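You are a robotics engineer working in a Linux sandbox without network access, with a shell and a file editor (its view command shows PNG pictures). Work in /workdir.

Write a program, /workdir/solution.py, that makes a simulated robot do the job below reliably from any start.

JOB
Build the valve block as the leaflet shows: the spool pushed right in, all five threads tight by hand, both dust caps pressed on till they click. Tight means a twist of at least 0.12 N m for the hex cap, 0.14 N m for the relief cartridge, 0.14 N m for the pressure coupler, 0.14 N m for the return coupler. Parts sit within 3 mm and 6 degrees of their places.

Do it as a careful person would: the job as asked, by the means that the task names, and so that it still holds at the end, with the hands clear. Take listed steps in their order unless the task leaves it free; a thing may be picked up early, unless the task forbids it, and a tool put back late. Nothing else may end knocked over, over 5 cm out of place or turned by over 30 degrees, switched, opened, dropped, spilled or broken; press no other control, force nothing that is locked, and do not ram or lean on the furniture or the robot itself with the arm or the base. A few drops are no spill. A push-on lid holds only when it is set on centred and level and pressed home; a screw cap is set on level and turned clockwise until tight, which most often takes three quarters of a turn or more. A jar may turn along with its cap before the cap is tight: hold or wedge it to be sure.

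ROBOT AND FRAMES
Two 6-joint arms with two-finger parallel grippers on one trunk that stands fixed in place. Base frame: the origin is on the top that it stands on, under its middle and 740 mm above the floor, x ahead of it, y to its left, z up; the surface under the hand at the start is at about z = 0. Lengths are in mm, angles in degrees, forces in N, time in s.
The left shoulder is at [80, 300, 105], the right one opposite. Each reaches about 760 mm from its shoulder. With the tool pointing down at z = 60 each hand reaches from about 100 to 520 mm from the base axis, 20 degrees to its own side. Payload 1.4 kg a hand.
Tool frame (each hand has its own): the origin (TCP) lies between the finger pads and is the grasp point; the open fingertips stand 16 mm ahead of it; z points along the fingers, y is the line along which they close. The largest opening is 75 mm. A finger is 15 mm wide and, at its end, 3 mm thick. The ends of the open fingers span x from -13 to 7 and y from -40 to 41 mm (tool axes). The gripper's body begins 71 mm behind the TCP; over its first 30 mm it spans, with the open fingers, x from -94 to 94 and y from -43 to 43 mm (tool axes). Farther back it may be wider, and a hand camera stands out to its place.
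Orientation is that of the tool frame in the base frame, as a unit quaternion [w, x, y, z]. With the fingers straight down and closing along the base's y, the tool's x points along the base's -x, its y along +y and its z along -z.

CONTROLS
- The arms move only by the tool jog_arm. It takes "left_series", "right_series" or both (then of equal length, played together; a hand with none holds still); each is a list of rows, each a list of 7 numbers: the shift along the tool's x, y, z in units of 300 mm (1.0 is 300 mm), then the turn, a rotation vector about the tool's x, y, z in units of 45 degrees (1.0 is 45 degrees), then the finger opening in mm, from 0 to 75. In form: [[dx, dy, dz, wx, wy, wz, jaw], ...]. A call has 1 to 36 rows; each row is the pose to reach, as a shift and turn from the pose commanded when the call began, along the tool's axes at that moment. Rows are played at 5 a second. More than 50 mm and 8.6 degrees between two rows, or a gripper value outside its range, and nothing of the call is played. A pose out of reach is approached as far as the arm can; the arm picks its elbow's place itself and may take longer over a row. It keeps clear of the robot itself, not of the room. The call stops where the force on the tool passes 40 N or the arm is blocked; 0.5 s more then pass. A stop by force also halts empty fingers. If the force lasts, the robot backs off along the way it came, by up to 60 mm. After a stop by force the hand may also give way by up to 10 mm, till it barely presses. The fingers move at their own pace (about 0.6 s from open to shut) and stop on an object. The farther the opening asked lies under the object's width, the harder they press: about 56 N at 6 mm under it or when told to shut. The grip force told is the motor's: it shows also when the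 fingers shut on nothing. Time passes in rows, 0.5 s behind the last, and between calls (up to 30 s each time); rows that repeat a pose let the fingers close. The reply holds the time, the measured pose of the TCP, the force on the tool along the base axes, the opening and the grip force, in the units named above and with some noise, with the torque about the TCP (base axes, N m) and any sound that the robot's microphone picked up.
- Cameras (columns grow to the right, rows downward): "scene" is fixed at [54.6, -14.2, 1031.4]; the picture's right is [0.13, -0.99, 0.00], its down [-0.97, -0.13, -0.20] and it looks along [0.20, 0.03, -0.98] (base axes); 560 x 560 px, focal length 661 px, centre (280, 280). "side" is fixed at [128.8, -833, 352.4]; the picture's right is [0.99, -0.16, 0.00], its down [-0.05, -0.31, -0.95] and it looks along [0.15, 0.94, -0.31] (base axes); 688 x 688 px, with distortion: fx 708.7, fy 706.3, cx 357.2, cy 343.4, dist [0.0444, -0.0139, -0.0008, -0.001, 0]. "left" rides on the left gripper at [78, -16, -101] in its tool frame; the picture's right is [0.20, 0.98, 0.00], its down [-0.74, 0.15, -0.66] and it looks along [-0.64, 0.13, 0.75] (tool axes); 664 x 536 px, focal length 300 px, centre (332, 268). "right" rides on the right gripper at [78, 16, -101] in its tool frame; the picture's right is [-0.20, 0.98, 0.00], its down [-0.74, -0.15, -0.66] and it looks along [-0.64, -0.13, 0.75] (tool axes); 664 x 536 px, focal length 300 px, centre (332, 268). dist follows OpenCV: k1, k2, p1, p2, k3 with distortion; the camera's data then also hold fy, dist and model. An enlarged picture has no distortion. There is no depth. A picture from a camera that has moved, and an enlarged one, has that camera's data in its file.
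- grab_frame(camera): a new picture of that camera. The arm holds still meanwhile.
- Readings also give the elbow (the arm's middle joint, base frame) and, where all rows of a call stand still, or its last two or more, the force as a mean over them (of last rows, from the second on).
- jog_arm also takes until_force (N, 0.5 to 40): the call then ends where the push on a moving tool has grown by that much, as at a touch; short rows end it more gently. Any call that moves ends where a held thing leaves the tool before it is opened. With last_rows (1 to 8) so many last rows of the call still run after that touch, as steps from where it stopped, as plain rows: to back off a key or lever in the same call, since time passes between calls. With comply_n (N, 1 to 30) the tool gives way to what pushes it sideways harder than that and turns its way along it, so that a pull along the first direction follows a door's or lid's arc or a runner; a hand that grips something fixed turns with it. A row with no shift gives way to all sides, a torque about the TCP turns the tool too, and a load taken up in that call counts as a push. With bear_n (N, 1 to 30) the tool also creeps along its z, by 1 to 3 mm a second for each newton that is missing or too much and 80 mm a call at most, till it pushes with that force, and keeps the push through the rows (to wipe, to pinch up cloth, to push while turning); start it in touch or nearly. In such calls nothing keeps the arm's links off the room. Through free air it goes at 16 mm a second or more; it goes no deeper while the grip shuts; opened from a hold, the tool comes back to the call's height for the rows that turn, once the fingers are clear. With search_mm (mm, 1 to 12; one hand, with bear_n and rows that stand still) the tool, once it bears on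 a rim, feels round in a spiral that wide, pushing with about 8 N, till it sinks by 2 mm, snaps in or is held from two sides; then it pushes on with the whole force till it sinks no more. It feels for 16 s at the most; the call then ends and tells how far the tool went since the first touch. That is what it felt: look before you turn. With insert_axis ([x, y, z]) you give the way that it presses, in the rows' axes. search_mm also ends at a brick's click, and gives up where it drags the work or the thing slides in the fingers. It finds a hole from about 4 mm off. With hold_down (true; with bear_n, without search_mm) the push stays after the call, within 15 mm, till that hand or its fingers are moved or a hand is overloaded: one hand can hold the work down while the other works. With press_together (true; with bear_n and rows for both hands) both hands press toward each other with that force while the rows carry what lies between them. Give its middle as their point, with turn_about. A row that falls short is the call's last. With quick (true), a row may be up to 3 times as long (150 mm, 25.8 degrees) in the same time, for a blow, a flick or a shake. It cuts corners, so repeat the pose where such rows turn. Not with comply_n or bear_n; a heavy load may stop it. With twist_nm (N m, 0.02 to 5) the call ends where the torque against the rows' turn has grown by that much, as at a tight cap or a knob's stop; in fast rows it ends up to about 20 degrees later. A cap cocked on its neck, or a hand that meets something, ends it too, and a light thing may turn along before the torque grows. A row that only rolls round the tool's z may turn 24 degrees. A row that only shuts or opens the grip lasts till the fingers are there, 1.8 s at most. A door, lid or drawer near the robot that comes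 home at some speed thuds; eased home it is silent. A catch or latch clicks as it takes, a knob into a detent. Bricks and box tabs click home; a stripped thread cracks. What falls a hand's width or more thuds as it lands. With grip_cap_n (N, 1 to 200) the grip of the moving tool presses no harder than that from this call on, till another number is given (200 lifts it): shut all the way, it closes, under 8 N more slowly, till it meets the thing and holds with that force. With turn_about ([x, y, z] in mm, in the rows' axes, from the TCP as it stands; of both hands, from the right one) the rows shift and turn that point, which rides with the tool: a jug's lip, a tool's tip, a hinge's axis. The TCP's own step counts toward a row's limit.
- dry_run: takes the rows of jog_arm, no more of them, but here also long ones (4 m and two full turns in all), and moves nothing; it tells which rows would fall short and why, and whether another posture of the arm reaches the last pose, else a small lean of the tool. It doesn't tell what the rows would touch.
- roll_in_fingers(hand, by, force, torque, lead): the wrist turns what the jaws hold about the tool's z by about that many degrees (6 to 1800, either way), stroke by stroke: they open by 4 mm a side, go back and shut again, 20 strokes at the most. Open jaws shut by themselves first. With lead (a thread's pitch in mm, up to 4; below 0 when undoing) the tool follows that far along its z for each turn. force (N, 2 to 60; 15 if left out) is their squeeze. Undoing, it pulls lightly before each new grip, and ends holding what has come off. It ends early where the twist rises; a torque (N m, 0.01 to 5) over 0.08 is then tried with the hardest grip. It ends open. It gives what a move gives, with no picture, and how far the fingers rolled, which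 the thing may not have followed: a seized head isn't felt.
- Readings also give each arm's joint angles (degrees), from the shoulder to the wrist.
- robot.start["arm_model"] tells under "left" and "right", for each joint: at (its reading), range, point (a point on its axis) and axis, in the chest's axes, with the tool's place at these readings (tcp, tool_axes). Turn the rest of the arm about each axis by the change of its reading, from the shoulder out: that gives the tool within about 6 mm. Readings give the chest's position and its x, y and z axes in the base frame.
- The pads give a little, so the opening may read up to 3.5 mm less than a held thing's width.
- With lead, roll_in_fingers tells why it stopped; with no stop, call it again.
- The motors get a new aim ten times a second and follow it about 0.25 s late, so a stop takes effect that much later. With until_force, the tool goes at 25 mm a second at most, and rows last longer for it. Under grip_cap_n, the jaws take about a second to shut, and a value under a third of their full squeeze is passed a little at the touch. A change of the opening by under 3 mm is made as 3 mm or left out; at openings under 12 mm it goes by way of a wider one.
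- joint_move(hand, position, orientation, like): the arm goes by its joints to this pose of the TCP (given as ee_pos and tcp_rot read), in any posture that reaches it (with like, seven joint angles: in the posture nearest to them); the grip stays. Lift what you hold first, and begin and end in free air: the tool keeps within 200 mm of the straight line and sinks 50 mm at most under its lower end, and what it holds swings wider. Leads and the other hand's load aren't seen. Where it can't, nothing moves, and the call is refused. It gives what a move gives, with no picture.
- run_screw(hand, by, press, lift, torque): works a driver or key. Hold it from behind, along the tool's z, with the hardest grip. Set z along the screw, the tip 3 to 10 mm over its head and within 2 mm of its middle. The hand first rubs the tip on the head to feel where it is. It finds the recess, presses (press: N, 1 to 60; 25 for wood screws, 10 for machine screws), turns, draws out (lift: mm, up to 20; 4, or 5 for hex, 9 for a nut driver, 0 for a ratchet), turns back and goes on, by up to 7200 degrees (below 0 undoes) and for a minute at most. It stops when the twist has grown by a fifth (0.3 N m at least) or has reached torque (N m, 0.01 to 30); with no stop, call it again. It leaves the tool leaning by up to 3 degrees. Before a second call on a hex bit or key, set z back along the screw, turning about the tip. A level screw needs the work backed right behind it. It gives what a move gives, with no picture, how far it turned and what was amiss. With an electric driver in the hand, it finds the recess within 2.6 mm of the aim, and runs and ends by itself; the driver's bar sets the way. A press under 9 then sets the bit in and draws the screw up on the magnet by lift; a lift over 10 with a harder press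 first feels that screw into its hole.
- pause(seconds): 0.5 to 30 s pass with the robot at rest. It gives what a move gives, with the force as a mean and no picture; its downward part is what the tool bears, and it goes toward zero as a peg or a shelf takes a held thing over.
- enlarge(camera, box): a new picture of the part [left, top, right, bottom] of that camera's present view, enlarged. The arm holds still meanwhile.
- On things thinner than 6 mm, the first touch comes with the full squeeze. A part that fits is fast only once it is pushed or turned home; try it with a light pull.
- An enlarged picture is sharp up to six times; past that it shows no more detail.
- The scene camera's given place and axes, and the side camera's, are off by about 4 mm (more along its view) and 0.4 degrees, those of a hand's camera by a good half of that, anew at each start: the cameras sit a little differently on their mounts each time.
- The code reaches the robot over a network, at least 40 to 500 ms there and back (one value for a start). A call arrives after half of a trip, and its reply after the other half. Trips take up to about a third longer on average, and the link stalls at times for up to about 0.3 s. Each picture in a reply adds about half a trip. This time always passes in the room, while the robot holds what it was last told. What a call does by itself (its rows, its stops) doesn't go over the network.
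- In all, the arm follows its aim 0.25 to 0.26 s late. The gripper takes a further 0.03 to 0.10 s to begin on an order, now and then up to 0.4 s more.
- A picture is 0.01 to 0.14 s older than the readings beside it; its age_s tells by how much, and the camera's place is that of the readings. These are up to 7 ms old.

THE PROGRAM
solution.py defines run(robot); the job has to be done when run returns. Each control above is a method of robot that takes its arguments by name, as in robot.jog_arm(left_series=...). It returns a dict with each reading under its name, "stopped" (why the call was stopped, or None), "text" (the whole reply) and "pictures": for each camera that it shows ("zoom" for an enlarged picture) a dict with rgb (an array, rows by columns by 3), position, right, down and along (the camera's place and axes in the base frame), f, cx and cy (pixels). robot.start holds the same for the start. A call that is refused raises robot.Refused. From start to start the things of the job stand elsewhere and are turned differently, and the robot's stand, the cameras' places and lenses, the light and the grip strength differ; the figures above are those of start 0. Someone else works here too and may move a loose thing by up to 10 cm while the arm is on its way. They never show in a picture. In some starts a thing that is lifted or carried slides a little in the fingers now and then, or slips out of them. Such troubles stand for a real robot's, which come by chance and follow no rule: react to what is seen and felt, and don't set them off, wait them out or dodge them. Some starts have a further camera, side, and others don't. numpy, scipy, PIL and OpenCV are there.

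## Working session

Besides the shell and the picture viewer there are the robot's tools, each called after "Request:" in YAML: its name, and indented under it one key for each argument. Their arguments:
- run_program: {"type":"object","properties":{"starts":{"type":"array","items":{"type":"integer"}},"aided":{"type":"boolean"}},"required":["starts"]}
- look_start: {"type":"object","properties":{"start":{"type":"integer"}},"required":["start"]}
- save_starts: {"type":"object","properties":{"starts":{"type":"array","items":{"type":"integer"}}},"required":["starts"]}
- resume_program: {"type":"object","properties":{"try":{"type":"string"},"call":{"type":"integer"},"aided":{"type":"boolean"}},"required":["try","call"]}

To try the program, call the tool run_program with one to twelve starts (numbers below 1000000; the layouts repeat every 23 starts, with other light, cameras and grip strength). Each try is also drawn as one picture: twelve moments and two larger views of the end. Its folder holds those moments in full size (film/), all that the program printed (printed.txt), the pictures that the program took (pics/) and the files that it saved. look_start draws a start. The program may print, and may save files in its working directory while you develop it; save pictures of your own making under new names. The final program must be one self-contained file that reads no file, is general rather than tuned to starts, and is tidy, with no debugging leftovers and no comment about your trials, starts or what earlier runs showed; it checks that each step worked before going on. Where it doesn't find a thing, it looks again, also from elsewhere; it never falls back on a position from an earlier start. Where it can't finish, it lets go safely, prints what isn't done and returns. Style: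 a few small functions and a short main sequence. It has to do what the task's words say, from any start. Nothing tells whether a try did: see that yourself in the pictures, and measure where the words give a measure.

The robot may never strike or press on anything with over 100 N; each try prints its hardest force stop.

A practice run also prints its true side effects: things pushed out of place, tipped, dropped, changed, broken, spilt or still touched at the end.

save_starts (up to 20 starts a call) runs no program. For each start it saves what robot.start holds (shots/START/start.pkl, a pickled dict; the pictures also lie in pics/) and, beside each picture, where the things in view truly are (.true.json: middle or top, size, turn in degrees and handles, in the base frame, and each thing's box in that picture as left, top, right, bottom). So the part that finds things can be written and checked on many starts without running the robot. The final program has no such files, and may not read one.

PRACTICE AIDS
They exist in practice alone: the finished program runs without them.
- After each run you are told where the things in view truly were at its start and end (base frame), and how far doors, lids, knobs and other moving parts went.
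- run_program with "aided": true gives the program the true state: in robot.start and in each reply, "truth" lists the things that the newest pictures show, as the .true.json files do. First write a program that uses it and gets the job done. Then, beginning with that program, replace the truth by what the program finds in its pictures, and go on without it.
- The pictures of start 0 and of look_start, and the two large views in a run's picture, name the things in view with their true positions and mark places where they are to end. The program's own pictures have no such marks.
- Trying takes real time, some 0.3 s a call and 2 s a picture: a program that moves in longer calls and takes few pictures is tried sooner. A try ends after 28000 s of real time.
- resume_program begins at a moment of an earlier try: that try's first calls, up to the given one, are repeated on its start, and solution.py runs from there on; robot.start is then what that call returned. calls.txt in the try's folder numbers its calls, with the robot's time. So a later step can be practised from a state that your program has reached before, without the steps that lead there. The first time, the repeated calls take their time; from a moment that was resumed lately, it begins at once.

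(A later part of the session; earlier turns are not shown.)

View /workdir/tmp/o.png

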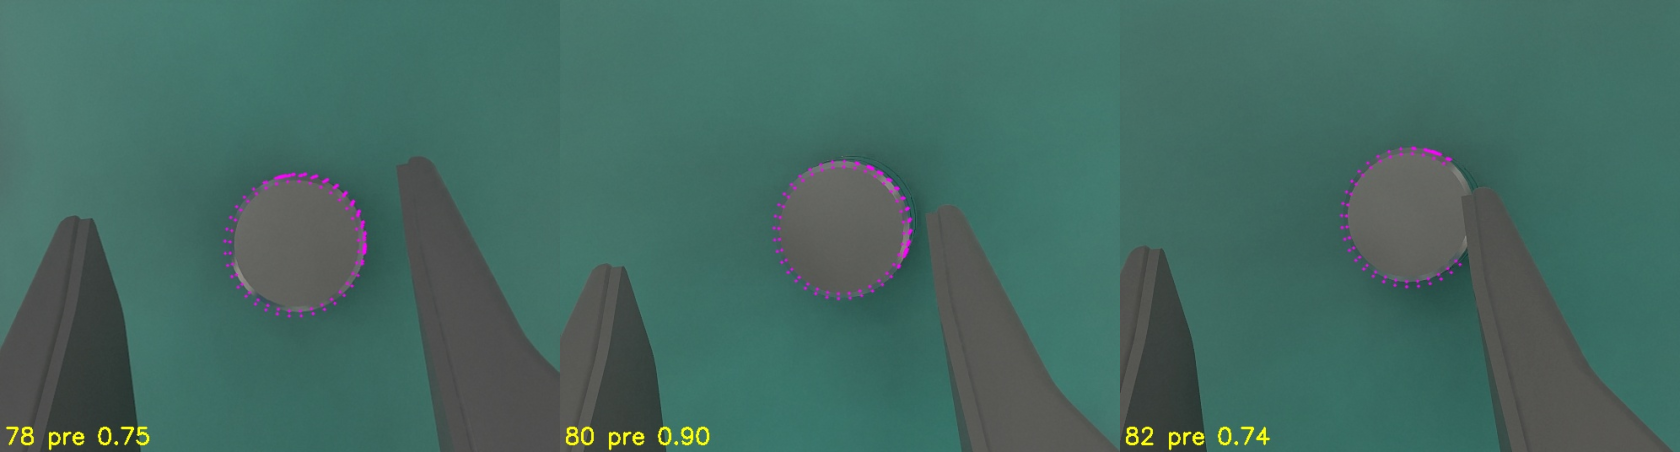

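```bash
cd /workdir; tmp/L 017_start117 110 | sed -n '/ part /,$p' | grep -v -e guess -e survey -e rivals -e 'block 0' -e 'short' | cut -d' ' -f2- | awk '/^#/ && ($NF+0<0.15 || $2=="tile") {next} {print}' | sed -n '1,/== hex cap at CV1/p' | grep -v -e '^feed' -e '^register' | tr '\n' ';' | cut -c1-6000
```

```text
part spring 0.57 0.6 [-45.7 -130.8 6.8] 1 [-0.7 -0.8 -1.2];part pressure coupler 0.43 0.21 [-49.5 117. 11.9] 90 [0.5 0. -0.1];part poppet 0.11 0.24 [-4.2 -28.3 68.7] 3 [-42.2 -107.3 59.7];part relief cartridge 0.57 0.44 [153.9 9.6 14.9] 90 [-0.1 -0.4 -0.1];part spring 0.58 0.54 [-304.6 -4.8 7.1] 1 [-0.6 1.2 -0.9];part blue dust cap 0.61 0.48 [-249.6 159.8 11.1] 1 [-0.6 -0.2 0.1];part hex cap 0.59 0.62 [-253.5 95.8 10.] 0 [-0.5 -0.2 -0.];part hex cap 0.62 0.7 [-125.4 152.7 10.1] 1 [-0.4 -1.3 0.1];part poppet 0.43 0.52 [-100.8 80.5 10.8] 2 [-0.8 -0.5 1.8];part poppet 0.3 0.32 [294.5 -45.4 7.1] 90 [256.5 -124.4 -1.9];part poppet 0.25 0.25 [200.2 -46.2 18.8] 90 [162.2 -125.2 9.8];part return coupler 0.96 0.59 [155.8 -123. 15.9] 88 [-1.2 -0. 1.9];part red dust cap 0.88 0.8 [-310.7 -139.6 9.8] 2 [-0.7 -1.6 0.8];part pressure coupler 0.27 0.2 [708.1 193.6 11.9] 90 [758.1 76.6 -0.1];part pressure coupler 0.26 0.18 [708.7 163.3 12.2] 89 [758.7 46.3 0.2];part hex cap 0.24 0.18 [723.8 238. 10.3] 65 [848.8 84. 0.3];part hex cap 0.26 0.22 [719.6 -126.2 10.5] 64 [844.6 -280.2 0.5];part hex cap 0.28 0.29 [719.7 -205.1 10.3] 61 [844.7 -359.1 0.3];part hex cap 0.28 0.3 [719.4 -159.6 10.6] 61 [844.4 -313.6 0.6];part hex cap 0.24 0.26 [719.7 -259.8 10.8] 65 [844.7 -413.8 0.8];part hex cap 0.2 0.17 [-709.3 256.4 10.3] 63 [-456.3 160.4 0.3];part hex cap 0.25 0.22 [717.8 285.7 10.4] 64 [842.8 131.7 0.4];part hex cap 0.24 0.23 [-716.1 -139.4 10.4] 63 [-463.1 -235.4 0.4];part hex cap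 0.24 0.21 [-716. -172.7 10.9] 63 [-463. -268.7 0.9];part hex cap 0.23 0.17 [-715.5 -213.9 10.5] 63 [-462.5 -309.9 0.5];part hex cap 0.22 0.21 [-716.1 -242.5 10.7] 65 [-463.1 -338.5 0.7];part pressure coupler 0.22 0.16 [-708.7 31.3 12.9] 86 [-658.7 -85.7 0.9];part pressure coupler 0.21 0.16 [-709.2 -26.1 11.9] 86 [-659.2 -143.1 -0.1];part pressure coupler 0.22 0.15 [-708.5 86.8 12.8] 85 [-658.5 -30.2 0.8];part hex cap 0.31 0.26 [-719.2 152.7 10.3] 69 [-466.2 56.7 0.3];part hex cap 0.23 0.19 [-717.5 -261.4 10.2] 67 [-464.5 -357.4 0.2];part poppet 0.22 0.23 [726.7 342. 7.3] 95 [688.7 263. -1.7];memory 323;== poppet at CV1;#145 poppet 0.52;direct left 20.27300380466604;move left 20 True pitch 0.0;#146 pre 0.84;pre 0.84 [0. -0.7 -0.6];grip 13.9 15.1;#147 hand 0.87;in hand 0.87 [-0.4 -0.9 1.2] 0.7 13.9;#149 hand 0.87;in hand 0.87 [-0.1 0. 0.1] 0.3 13.9;set_in -4.8 1.2;above [0.5 -0.2 2.8 -0.4 0.1];#151 hand 0.83;in hand 0.83 [-0.1 0. 0.1] 0.2 13.9;set_in 8.1 0.1;#153 port 0.56;look_in [0.56, 0.2] [13.1 1.5 1.2] [([38, 79, 9], 0), ([-52, -28, 27], 0)];#155 down 0.47;inside 0.4722222222222222 [([38, 79, 9], 0), ([-52, -28, 27], 0)];== poppet at CV2;#156 hex cap 0.16;#157 poppet 0.28;direct left inf;!! setback neither hand can take the poppet to its place;#158 poppet 0.20;direct left 21.85183126864744;move left 22 True pitch nan;#159 pre 0.36;pre 0.36 [-1.5 0.1 -0.7];grip 0.0 15.1;!! setback the fingers missed the poppet;#161 port 0.46;look_in [0.46, 0.17] [14.2 1.2 1.1] [([38, 79, 9], 0), ([-52, -28, 27], 0)];inside 0.0 [([38, 79, 9], 0), ([-52, -28, 27], 0)];#165 port 0.38;look_in [0.38, 0.18] [13.4 1.1 1.] [([38, 79, 9], 0), ([-52, -28, 27], 0)];inside 0.0 [([38, 79, 9], 0), ([-52, -28, 27], 0)];#168 hex cap 0.18;#169 poppet 0.29;direct left inf;!! setback neither hand can take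 the poppet to its place;#170 poppet 0.28;direct left inf;!! setback neither hand can take the poppet to its place;#171 poppet 0.25;direct left 22.228286401674207;move left 22 True pitch 0.0;#172 pre 0.33;pre 0.33 [-4.7 -1.5 -0.7];grip 0.9 15.1;!! setback the fingers missed the poppet;#174 port 0.37;look_in [0.37, 0.18] [15. 1.1 0.6] [([38, 79, 9], 0), ([-52, -28, 27], 0)];inside 0.0 [([38, 79, 9], 0), ([-52, -28, 27], 0)];#178 port 0.44;look_in [0.44, 0.28] [13.2 1.2 1.1] [([38, 79, 9], 0), ([-52, -28, 27], 0)];inside 0.0 [([38, 79, 9], 0), ([-52, -28, 27], 0)];#183 pressure coupler 0.27;#193 blue dust cap 0.48;#195 spool 0.55;#217 spring 0.17;#230 hex cap 0.27;#231 hex cap 0.33;#232 hex cap 0.26;#240 hex cap 0.26;#241 hex cap 0.33;#242 hex cap 0.31;#248 hex cap 0.20;#249 hex cap 0.25;#250 hex cap 0.23;#253 hex cap 0.17;#255 hex cap 0.17;#256 hex cap 0.15;#262 poppet 0.20;#263 pressure coupler 0.17;#265 poppet 0.21;direct left 23.869903941767696;move left 24 True pitch 0.0;#266 pre 0.38;pre 0.38 [-1.4 -1.2 -0.4];grip 0.0 15.1;!! setback the fingers missed the poppet;#268 port 0.58;look_in [0.58, 0.36] [12. 1.4 1.5] [([38, 79, 9], 0), ([-52, -28, 27], 0)];inside 0.0 [([38, 79, 9], 0), ([-52, -28, 27], 0)];#272 port 0.45;look_in [0.45, 0.25] [11.8 1.2 2.3] [([38, 79, 9], 0), ([-52, -28, 27], 0)];inside 0.0 [([38, 79, 9], 0), ([-52, -28, 27], 0)];#276 poppet 0.42;#283 poppet 0.54;direct left 25.987125624470195;move left 26 True pitch 15.0;pre 0.0 [0. 0. 0.];!! setback the poppet isn't where it was;#285 poppet 0.59;direct left 26.07685140401941;move left 26 True pitch 15.0;pre 0.0 [0. 0. 0.];!! setback the poppet isn't where it was;#287 poppet 0.59;direct left 24.752637897629775;move left 25 True pitch 0.0;#288 pre 0.83;pre 0.83 [-0.7 -0.6 -0.8];grip 14.2 15.1;#289 hand 0.84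;in hand 0.84 [-1.9 -0.5 -1.2] 0.3 14.2;#291 hand 0.85;in hand 0.85 [-0. -0. 0.] 0.1 14.2;set_in -9.0 2.3;above [0.1 0.1 1.6 0.1 -0.];#293 hand 0.77;in hand 0.77 [-0.1 0. 0.1] 0.2 14.2;set_in 5.9 0.7;#295 port 0.52;look_in [0.52, 0.29] [13.1 1.1 1.2] [([-2, -28, 27], 0), ([-52, -28, 27], 0)];#297 down 0.50;inside 0.5 [([-2, -28, 27], 0), ([-52, -28, 27], 0)];== spring at CV1;#298 spring 0.47;direct left 20.123960848492548;move left 20 True pitch 0.0;#299 pre 0.74;pre 0.74 [0.9 -1.3 -0.6];grip 12.5 14.0;#300 hand 0.66;in hand 0.66 [-0.8 -0.3 -0.] 3.5 12.5;#302 hand 0.68;in hand 0.68 [-0.4 -0.3 0.4] 2.3 12.5;set_in -7.4 1.7;above [0.5 0.1 2.7 -0.3 0.1];#304 hand 0.71;in hand 0.71 [1.7 0.1 1.5] 0.3 12.5;set_in 4.1 1.9;#306 port 0.28;look_in [0.28, 0.17] [10.8 1.1 0.6] [([-53, -28, 44], 0), ([-304, -6, 8], 0)];#308 down 1.00;inside 1.0 [([-53, -28, 44], 0), ([-304, -6, 8], 0)];== spring at CV2;#309 spr
```

```bash
cd /workdir; tmp/L 017_start117 120 | sed -n '/== spring at CV2/,/== hex cap at CV1/p' | grep -v -e guess -e survey -e 'block 0' -e short | cut -d' ' -f2- | head -34 | tr '\n' ';'; echo; echo; tmp/L 017_start117 120 | sed -n '/== spool/,$p' | grep -v -e guess -e survey -e 'block 0' -e short -e ' #'| cut -d' ' -f2- | head -75; tmp/L 017_start117 130 | grep -B2 -A2 -m4 -e 'guess spool' | head -20
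```

```text
== spring at CV2;rivals [('spri', 0, 0.33, 0.44), ('spri', 30, 0.17, 0.18), ('spri', 30, 0.17, 0.22)];#309 spring 0.44;direct left 73.93410799535755;move left 55 False pitch 30.0;#310 pre 0.76;pre 0.76 [1.5 0.5 -0.5];stop: stopped in row 1 (left hand): the force on the tool passed its limit at 44 N (the readings are from after;!! setback the left arm was stopped: stopped in row 1 (left hand): the force on the tool passed its limit at 44;rivals [('spri', 2, 0.36, 0.52), ('spri', 29, 0.2, 0.23), ('spri', 30, 0.2, 0.23)];#311 spring 0.52;direct left 66.56032266797176;move left 51 False pitch 30.0;#312 pre 0.74;pre 0.74 [1.4 0.6 -1.];rivals [('spri', 2, 0.35, 0.48), ('spri', 30, 0.17, 0.23), ('spri', 30, 0.16, 0.17)];#313 spring 0.48;direct left 65.27528215299934;move left 50 False pitch 30.0;#314 pre 0.75;pre 0.75 [0. -0.3 -1.];grip 12.5 14.0;#315 hand 0.59;in hand 0.59 [-2.2 -0.5 1.3] 1.0 12.5;#316 hand 0.60;in hand 0.6 [-0.3 0.1 0.6] 2.4 12.5;rivals [('spri', 2, 0.3, 0.44), ('spri', 29, 0.17, 0.16), ('spri', 29, 0.16, 0.15)];#317 spring 0.44;direct left 22.251999489680284;move left 22 True pitch 0.0;#318 pre 0.79;pre 0.79 [0.7 1.4 -1.2];grip 12.5 14.0;#319 hand 0.74;

== spool at the side bore
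rivals [('spoo', 89, 0.76, 0.54), ('popp', 90, 0.26, 0.28), ('spoo', 91, 0.2, 0.15)]
direct right 21.77598071077788
move right 22 True pitch 45.0
pre 0.72 [0.5 0.6 1.2]
grip 22.9 24.0
in hand 0.63 [-0.5 0.5 0.7] 0.3 22.9
register 0.33 [0.2 -0.5 -0.1]
in hand 0.64 [-0.2 0.8 -0.5] 0.9 22.9
set_in -6.0 2.4
above [-1.1 0.2 1.8 -0.3 0.2]
feed F 0 stride 4 sway 0 [0.2 3.6 -2. 0.4 0.] [-1.1, -0.8, -1.1]
feed F 0 stride 6.7 sway 0 [4.7 4.8 -2.7 1.3 -1.6] [-2.2, -4.2, -1.4]
feed F 1 stride 1.5 sway 1.5 [0.6 4.5 -3.3 0.6 -0.5] [-2.1, -1.6, -1.8]
feed F 2 stride 1.5 sway 1.5 [1.3 4.7 -3.1 0.7 -0.5] [-0.4, -3.5, -1.2]
feed F 3 stride 1.5 sway 1.5 [0.5 4.4 -3.3 0.8 -0.5] [-1.3, -3.6, -0.1]
feed F 4 stride 1.5 sway 1.5 [0.2 4.1 -3.8 0.7 -0.3] [-1.7, -4.7, -0.3]
feed F 6 stride 1.5 sway 1.5 [0.2 5.5 -3.8 0.8 -0.5] [-3.3, -6.0, -1.5]
feed F 8 stride 1.5 sway 1.5 [-0.5 5.6 -4. 0.9 -0.4] [-3.4, -8.4, -1.6]
feed F 12 stride 1.5 sway 1.5 [-1.4 6.4 -4.9 0.9 -0.1] [-1.0, -12.5, 0.3]
register 0.34 [-0.6 -0. -2.9]
in hand 0.63 [-0.5 0.6 -1.5] 1.6 22.9
set_in 4.1 4.6
feed F 0 stride 4 sway 0 [3.4 4.1 -2.8 1.1 -1.4] [-2.2, -4.7, -1.5]
feed F 1 stride 1.5 sway 1.5 [1.3 3. -3.3 0.5 -0.5] [0.6, -3.2, -0.2]
feed F 2 stride 1.5 sway 1.5 [1.3 3.2 -3.5 0.6 -0.5] [-3.4, -4.1, -1.9]
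feed F 3 stride 1.5 sway 1.5 [1.2 3.3 -3.6 0.5 -0.5] [-3.0, -3.6, -1.9]
feed F 4 stride 1.5 sway 1.5 [1.7 4.2 -3.5 0.6 -0.6] [-1.6, -4.4, -2.2]
feed F 6 stride 1.5 sway 1.5 [0.6 3.9 -4. 0.6 -0.5] [-0.8, -5.9, 0.2]
feed F 8 stride 1.5 sway 1.5 [0.4 4.8 -3.9 0.7 -0.5] [-2.7, -8.9, -2.0]
feed F 12 stride 1.5 sway 1.5 [0.1 5. -4.6 0.6 -0.3] [-3.9, -11.1, -2.3]
register 0.36 [-1. 0.3 1.4]
in hand 0.65 [-0.3 -0. -1.5] 1.8 22.9
set_in 4.0 6.0
feed F 0 stride 4 sway 0 [3.6 3.8 -2.4 0.9 -1.3] [-1.3, -3.9, -1.0]
feed F 1 stride 1.5 sway 1.5 [0.3 3.3 -3. 0.7 -0.4] [-1.5, -1.9, -0.5]
feed F 2 stride 1.5 sway 1.5 [1.1 3.9 -3.2 0.7 -0.4] [-2.8, -2.8, -1.7]
feed F 3 stride 1.5 sway 1.5 [-0.2 4.3 -3.1 0.7 -0.4] [-1.9, -4.7, -1.5]
feed F 4 stride 1.5 sway 1.5 [-0.1 4.4 -3.2 0.7 -0.4] [-1.1, -5.1, -1.6]
feed F 6 stride 1.5 sway 1.5 [-0. 4.9 -3.4 0.7 -0.4] [-4.2, -8.2, -0.9]
feed F 8 stride 1.5 sway 1.5 [-0.3 5.2 -3.7 0.7 -0.4] [-3.3, -6.6, -1.7]
feed F 12 stride 1.5 sway 1.5 [-1. 5.7 -4.3 0.7 -0.2] [-2.2, -11.7, -1.2]
register 0.3 [-0.6 0.2 -2.2]
in hand 0.63 [-0.8 -0.6 -1.4] 2.4 22.9
set_in 3.9 8.2
feed F 0 stride 4 sway 0 [1.4 5.1 -2.5 1.2 -1.] [-0.6, -4.4, -0.9]
feed F 1 stride 1.5 sway 1.5 [0.5 3.1 -3.4 0.6 -0.5] [-3.9, -2.5, -2.8]
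feed F 2 stride 1.5 sway 1.5 [0.9 3.5 -3.1 0.6 -0.5] [-0.6, -2.1, -2.1]
feed F 3 stride 1.5 sway 1.5 [-0.8 3.9 -3.5 0.6 -0.4] [-2.1, -4.4, -0.7]
feed F 4 stride 1.5 sway 1.5 [0.5 4. -3.7 0.6 -0.5] [-2.7, -4.2, -1.9]
feed F 6 stride 1.5 sway 1.5 [0.8 5.1 -3.5 0.8 -0.6] [-0.8, -5.3, -1.8]
feed F 8 stride 1.5 sway 1.5 [-0.3 5.4 -3.8 0.8 -0.4] [-3.6, -8.1, -2.8]
feed F 12 stride 1.5 sway 1.5 [-1.3 6.4 -4.8 0.7 -0.2] [-2.9, -13.6, -1.3]
!! setback the spool at the side bore doesn't go in
register 0.76 [-0.5 0.3 -0.9]
look_in [0.22, 0.15, 0.25, 0.17, 0.26, 0.23, 0.23] [21.8 3.6 4.] [([132, 9, 14], 92)]
register 0.69 [-0.1 -0.5 -0.3]
look_in [0.25, 0.19, 0.2, 0.19, 0.15, 0.15, 0.2] [72.5 1.2 1.4] [([132, 9, 14], 92)]
rivals [('spoo', 90, 0.4, 0.26), ('spoo', 88, 0.21, 0.13), ('popp', 90, 0.19, 0.21)]
direct left inf
!! setback neither hand can take the spool to its place
register 0.82 [-0.4 -0.9 -1.1]
look_in [0.27, 0.21, 0.23, 0.2, 0.21, 0.25, 0.27] [76.6 3.8 4.9] [([132, 9, 14], 92)]
register 0.63 [-0.6 -0.6 0.1]
look_in [0.29, 0.24, 0.17, 0.17, 0.16, 0.13, 0.14] [72. 1.9 2.1] [([132, 9, 14], 92)]
rivals [('spoo', 90, 0.42, 0.26), ('spoo', 89, 0.18, 0.11), ('popp', 91, 0.15, 0.19)]
direct left inf
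!! setback neither hand can take the spool to its place
register 0.71 [-0.9 -0.6 -0.5]
look_in [0.23, 0.16, 0.22, 0.2, 0.19, 0.19, 0.19] [73.1 2. 2.6] [([132, 9, 14], 92)]
register 0.69 [-0.5 -0.7 -0.]
look_in [0.27, 0.22, 0.19, 0.19, 0.16, 0.14, 0.16] [71.9 1.1 1.4] [([132, 9, 14], 92)]
rivals [('pres', 87, 0.15, 0.08), ('hex ', 64, 0.14, 0.1), ('hex ', 62, 0.14, 0.11)]
rivals [('blue', 60, 0.16, 0.09), ('blue', 1, 0.14, 0.07), ('blue', 60, 0.14, 0.06)]
rivals [('blue', 60, 0.12, 0.06), ('blue', 0, 0.12, 0.07), ('blue', 60, 0.12, 0.06)]
1392/283 survey [297.8 142.8 60.] 10 418 13
1402/284 #194 tile
1405/287 guess spool 0.53 [222.8 -173.7 23.]
1409/288 rivals [('spoo', 90, 0.76, 0.55), ('popp', 90, 0.2, 0.25), ('popp', 90, 0.19, 0.22)]
1409/288 #195 spool 0.55
--
3967/481 survey [312.1 112.1 60.] 19 476 15
3973/481 #403 tile
3976/485 guess spool 0.3 [280.6 -57.4 12.]
3982/486 rivals [('spoo', 87, 0.35, 0.2), ('popp', 93, 0.18, 0.17), ('popp', 91, 0.15, 0.13)]
3982/486 #404 spool 0.20
--
4634/610 survey [279.6 79.6 60.] 19 508 17
4637/611 #506 tile
4639/613 guess spool 0.33 [281.1 -58.4 12.]
4643/614 rivals [('spoo', 90, 0.33, 0.18), ('popp', 90, 0.16, 0.15), ('popp', 88, 0.15, 0.13)]
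4643/614 #507 spool 0.18
--
5435/760 survey [267.5 157.5 8.] 17 477 18
5440/761 #637 tile
```

```bash
cd /workdir; tmp/L 017_start117 120 | sed -n '/== spool/,$p' | grep ' #' | head -14 | cut -d' ' -f2- | tr '\n' ';'; tmp/S 017_start117 3 600 369 370 371 372 375 376; for s in 115 116 118 119 120 122; do echo; echo $s; tmp/L 017_start$s 120 | sed -n '/== spool/,/== pressure/p' | grep -e above -e feed -e set_in | cut -d' ' -f2- | sed 's/stride //; s/sway //; s/feed //; s/\] \[.*/]/' | head -9 | tr '\n' ';'; done
```

```text
#366 spool 0.54;#367 pre 0.72;#368 hand 0.63;#369 block 0.33;#370 hand 0.64;#371 block 0.34;#372 hand 0.63;#373 block 0.36;#374 hand 0.65;#375 block 0.30;#376 hand 0.63;#377 block 0.76;#378 port 0.26;#379 block 0.69;
115
set_in -7.5 3.5;above [-0.1 0.1 2.2 0.1 0.1];F 0 4 0 [1.2 0.1 -2.2 0.2 0.2];F 0 7.1 0 [1.1 1. -5.6 0.6 -0.5];F 0 5.1 0 [2.1 1.1 -5.9 0.4 -0.9];F 2 1.5 1.5 [-2.6 2. -12.4 -0. 1.];F 2 9.7 0 [-3. 1. -26.1 -0.4 1.1];F 2 10 0 [-2.8 1.1 -40.2 -0.3 1.1];F 2 10 0 [-3.1 1.1 -54.4 -0.1 1.];
116
set_in -8.1 0.9;above [0.2 0.6 2.1 0.2 0.1];F 0 4 0 [-2. 1.8 -1.7 0.1 0.1];F 0 6.3 0 [1.9 1.3 -3.6 0.6 -1.];F 0 2.8 0 [1.6 0.5 -5.1 0.2 -0.4];F 0 2.2 0 [1.2 1.2 -7.4 0.2 -0.3];F 0 3.5 0 [1.3 0.9 -10.5 0.2 -0.3];F 0 4.8 0 [1.4 0.7 -14.4 0.2 -0.3];F 0 5.9 0 [1. 0.6 -20.4 0.2 -0.4];
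118
set_in -10.3 1.2;above [0. 0.5 2.5 0.2 -0.1];F 0 4 0 [-0.1 0.6 -0.9 0.1 0.1];F 0 5.1 0 [2.7 -0.6 -2.4 0.4 -0.8];F 0 2.3 0 [0.7 -0.6 -4.9 0.2 -0.2];F 0 3.6 0 [1.1 -0.9 -8. 0.2 -0.3];F 0 4.7 0 [1.1 -0.9 -11.4 -0. -0.3];F 0 5.2 0 [0.5 -1. -16.3 0. -0.2];F 0 7.3 0 [0.3 -1.4 -21.8 0.2 -0.5];
119
set_in -6.3 7.7;above [3.9 -0.8 3.5 -0.1 -0.6];F 0 4 0 [1.3 4.6 -0.3 0.6 -0.];F 0 4.2 0 [3. 3.8 -2.2 0.6 -0.4];F 0 2.8 0 [1.6 2.3 -2.5 0.3 -0.1];F 1 1.5 1.5 [0.9 1.9 -3.3 0.2 0.2];F 2 1.5 1.5 [-1.9 2.5 -6.8 -0.1 1.];F 2 5.3 0 [-2.4 1. -15.7 -0.5 1.1];F 2 10 0 [-2.6 0.5 -29.7 -0.6 0.9];
120
set_in -7.8 0.6;above [0.1 -0.3 2.5 0.1 0.];F 0 4 0 [0.6 -0.1 -1.1 0.2 -0.2];F 0 5.3 0 [-0.5 -0.9 -5.9 -0.3 -0.3];F 0 7.3 0 [-0.5 -0.8 -13.4 -0.1 -0.];F 0 10 0 [-0.5 -0.4 -23.6 -0.1 -0.];F 0 10 0 [-0.5 -0.3 -34.3 -0.1 -0.1];F 0 10 0 [-0.9 -0.2 -44.1 -0.2 0.1];F 0 10 0 [-0.5 0.1 -54.4 -0.1 -0.];
122
set_in -7.4 1.7;above [0.3 -0.2 3. 0.1 0.3];F 0 4 0 [-0.8 0.1 -1.5 0.1 0.];F 0 6.0 0 [-0.4 -0.8 -7.4 0.1 -0.];F 0 8.9 0 [-0.4 -0.6 -15.6 0.2 -0.1];F 0 10 0 [-0.5 -0.9 -25.5 -0.2 -0.];F 0 10 0 [-0. -0.3 -36.4 0.1 -0.];F 0 10 0 [-0.6 -0.2 -46.4 0.2 -0.1];F 0 10 0 [-0.5 -0.5 -56.2 0.2 0.2];
```

View /workdir/tmp/o.png

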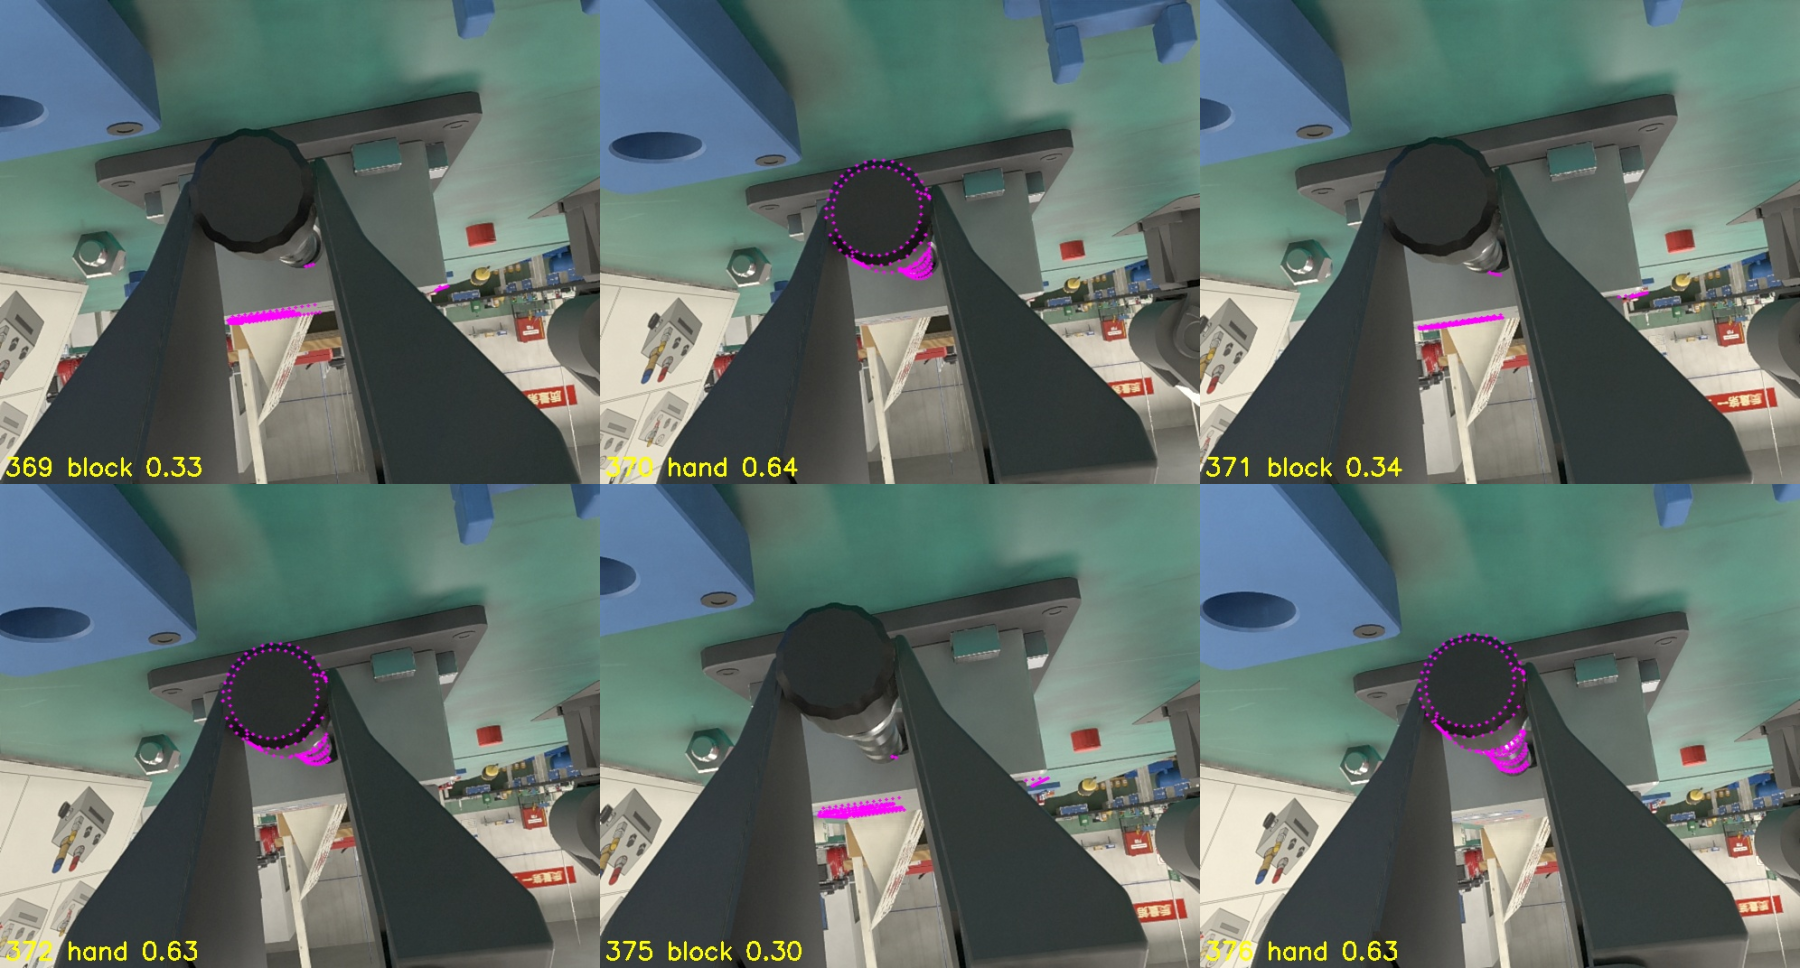

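```bash
cd /workdir; ls; wc -l src/*.py; cat build.py; cat src/a_geometry.py src/a_things.py src/b_picture.py
```

```text
__pycache__
blockfit.py
build.py
core.py
dev.py
exp.py
exp2.py
final.py
lib.py
pics
runs
shots
solution.py
src
src_old
start0
tmp
   91 src/a_geometry.py
   14 src/a_things.py
   70 src/b_picture.py
   75 src/c_kinematics.py
  204 src/d_arm.py
  132 src/e_shapes.py
  107 src/f_block.py
  142 src/g_parts.py
  242 src/h_bench.py
  107 src/i_plan.py
  326 src/j_job.py
   41 src/z_dev.py
 1551 total
import sys,glob
parts=sorted(glob.glob('/workdir/src/*.py'))
dev=''.join(open(p).read() for p in parts)
open('/workdir/core.py','w').write(dev)
final=''.join(l for p in parts if 'z_dev' not in p for l in open(p) if not l.rstrip().endswith('#dbg'))
open('/workdir/final.py','w').write(final)
if len(sys.argv)>1: open('/workdir/solution.py','w').write(final if sys.argv[1]=='final' else dev)
import collections
import contextlib
import functools
import itertools

import cv2
import numpy as np
from scipy.optimize import least_squares
from scipy.spatial import ConvexHull
from scipy.spatial.transform import Rotation

X, Y, Z = np.eye(3)
RANDOM = np.random.default_rng(0)


class Setback(Exception):
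    """A step did not work out and has to be looked at again."""


# ---------------------------------------------------------------- geometry (mm, degrees)

def pose(shift=(0, 0, 0), turn=(0, 0, 0)):
    """4x4 poses from shifts and rotation vectors; both may be stacks."""
    turn = np.radians(turn)
    angle = np.linalg.norm(turn, axis=-1)[..., None, None] / np.pi
    skew = np.cross(np.eye(3), turn[..., None, :])
    out = np.zeros(np.broadcast_shapes(np.shape(shift), turn.shape)[:-1] + (4, 4))
    out[..., :3, :3] = np.eye(3) + np.sinc(angle) * skew + np.sinc(angle / 2) ** 2 / 2 * skew @ skew
    out[..., :3, 3] = shift
    out[..., 3, 3] = 1
    return out


def spin(axis, angles):
    return pose(turn=np.multiply.outer(angles, axis))


def inv(a):
    return np.linalg.inv(a)


def twist(a):
    """Shift and rotation vector of a pose, or of each in a list."""
    return np.concatenate([a[..., :3, 3], Rotation.from_matrix(a[..., :3, :3]).as_rotvec(degrees=True)], -1)


def carry(a, points):
    """Points (n, 3) given in the frames a, in the frame that a is given in."""
    return points @ np.swapaxes(a[..., :3, :3], -1, -2) + a[..., None, :3, 3]


def norm(v):
    return np.linalg.norm(v, axis=-1)


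def unit(v):
    return v / (norm(v)[..., None] + 1e-9)


def between(a, b, n):
    """n poses on the straight way from a (left out) to b."""
    share = np.arange(1, n + 1)[:, None] / n
    out = pose(turn=share * twist(b @ inv(a))[3:]) @ a
    out[:, :3, 3] = a[:3, 3] + share * (b[:3, 3] - a[:3, 3])
    return out


def align(a, b):
    """The pose a, moved onto b's origin and swung the shortest way onto its z axis."""
    cross = np.cross(a[:3, 2], b[:3, 2])
    swing = unit(cross) * np.degrees(np.arctan2(norm(cross), a[:3, 2] @ b[:3, 2]))
    return pose(b[:3, 3], swing) @ pose(-a[:3, 3]) @ a


def solid(place, size, rounding=0.0):
    """A box about the frame's origin, with its upright edges rounded."""
    return inv(place), np.array(size) / 2, rounding


def distance(points, solids):
    """Signed distance from points (..., 3) to the nearest of the solids."""
    nearest = np.full(points.shape[:-1], 1e3)
    for to_local, half, rounding in solids:
        p = np.abs(points @ to_local[:3, :3].T + to_local[:3, 3]) - half
        x, y, z = p[..., 0] + rounding, p[..., 1] + rounding, p[..., 2]
        side = np.hypot(np.maximum(x, 0), np.maximum(y, 0)) + np.minimum(np.maximum(x, y), 0) - rounding
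        gap = np.hypot(np.maximum(side, 0), np.maximum(z, 0)) + np.minimum(np.maximum(side, z), 0)
        nearest = np.minimum(nearest, gap)
    return nearest


# ---------------------------------------------------------------- the block and its station

# The block's frame: on the bench under its middle, x toward the spool's bore, y toward the ports P and T.
BLOCK = np.array([150.0, 96.0, 60.0])
PORTS = {"CV1": (-52, -28, 8.8), "CV2": (-2, -28, 8.8), "RV": (50, -28, 10.8), "P": (-30, 29, 7.8), "T": (30, 29, 9.8)}
BORE = pose((75, 0, 38), Y * 90)  # the mouth of the spool's bore, z outward
RINGS = {"P": 15.75, "T": 17.75}  # radius of the red and of the blue ring
# The block, its nest, the racks and the spool's cradle: middle, size, and the level at which a part rests there.
FIXTURES = [((0, 0), BLOCK, 60), ((0, 0), (184, 130, 8), 8), ((0, 0), (166, 112, 19), 8), ((-195, 0), (106, 150, 18), 9),
            ((-305, 25), (48, 48, 16), 16), ((247, 50), (176, 56, 18), 18), ((234, -50), (83, 36, 22), 11)]
STORES = (0, 450), (1400, 220, 115), None  # the cartons at the back
LEAFLET, LEAN = np.array([420, 0, 292]), spin(X, -25)


# ---------------------------------------------------------------- pictures

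class Picture:
    """An image and the camera that took it."""

    def __init__(self, data, camera=None, screens=()):
        self.rgb, self.screens = data["rgb"].astype(np.float32), screens
        self.size = np.array(self.rgb.shape[1::-1])
        self.focal = np.array([data["f"], data.get("fy", data["f"])])
        self.centre = np.array([data["cx"], data["cy"]]) - 0.5
        self.camera = pose(data["position"]) if camera is None else camera
        if camera is None:
            self.camera[:3, :3] = Rotation.from_matrix(np.c_[data["right"], data["down"], data["along"]]).as_matrix()

    def project(self, points):
        local = (points - self.camera[:3, 3]) @ self.camera[:3, :3]
        return local[..., :2] / np.maximum(local[..., 2:], 1e-3) * self.focal + self.centre

    def shows(self, pixels, border=2):
        return ((pixels > border) & (pixels < self.size - 1 - border)).all(-1)

    def hides(self, points):
        """Which points lie behind one of the screens: convex bodies, given by their planes."""
        eye, hidden = self.camera[:3, 3], np.zeros(len(points), bool)
        for planes in self.screens:
            start, rate = planes[:, :3] @ eye + planes[:, 3] - 0.7, (points - eye) @ planes[:, :3].T
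            cross = -start / np.where(rate == 0, 1e-9, rate)
            hidden |= np.where(rate < 0, cross, 0).max(1) < np.where(rate >= 0, cross, 1).min(1)
        return hidden

    def box(self, point, width):
        """The part of this view that holds so many mm about a point."""
        depth = (point - self.camera[:3, 3]) @ self.camera[:3, 2]
        half = self.size / 2 * np.clip(width * self.focal[1] / max(depth, 1) / self.size[1], 1 / 6, 1)
        middle = np.clip(self.project(point), half, self.size - half)
        return np.clip(np.r_[middle - half, middle + half].round(), 0, np.tile(self.size, 2)).astype(int).tolist()


def sample(image, pixels):
    """Interpolates an image at pixels (..., 2)."""
    flat = np.clip(pixels, -1, 5000).reshape(-1, 2).astype(np.float32)
    rows = np.resize(flat, (len(flat) // 1024 + 1, 1024, 2))
    values = cv2.remap(image, rows, None, cv2.INTER_LINEAR, borderMode=cv2.BORDER_REPLICATE)
    return values.reshape(-1, *image.shape[2:])[:len(flat)].reshape(pixels.shape[:-1] + image.shape[2:])


def blur(image, sigma):
    return cv2.GaussianBlur(image, (0, 0), sigma)


def peak(profiles):
    """Place (between samples) and height of the highest point in each row; height 0 at the row's ends."""
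    best = profiles[:, 1:-1].argmax(1) + 1
    before, top, after = (profiles[np.arange(len(best)), best + k] for k in (-1, 0, 1))
    place = best + np.clip((before - after) / (before - 2 * top + after - 1e-6) / 2, -0.5, 0.5)
    return place, top * (top >= np.maximum(before, after))


def crosswise(picture, points, tangents):
    """Pixels of points on curves, and the unit normals of these curves in the picture."""
    pixels = picture.project(points)
    return pixels, unit(picture.project(points + 0.05 * tangents) - pixels)[..., ::-1] * [-1, 1]


def pull(picture, place, points, normals):
    """How many pixels points of a thing move along their normals for each twist of its frame."""
    moved = picture.project(carry(place @ pose(np.eye(6)[:, :3] * 0.01, np.eye(6)[:, 3:] * 0.01), points))
    return ((moved - picture.project(carry(place, points))) * normals).sum(-1).T / 0.01
```

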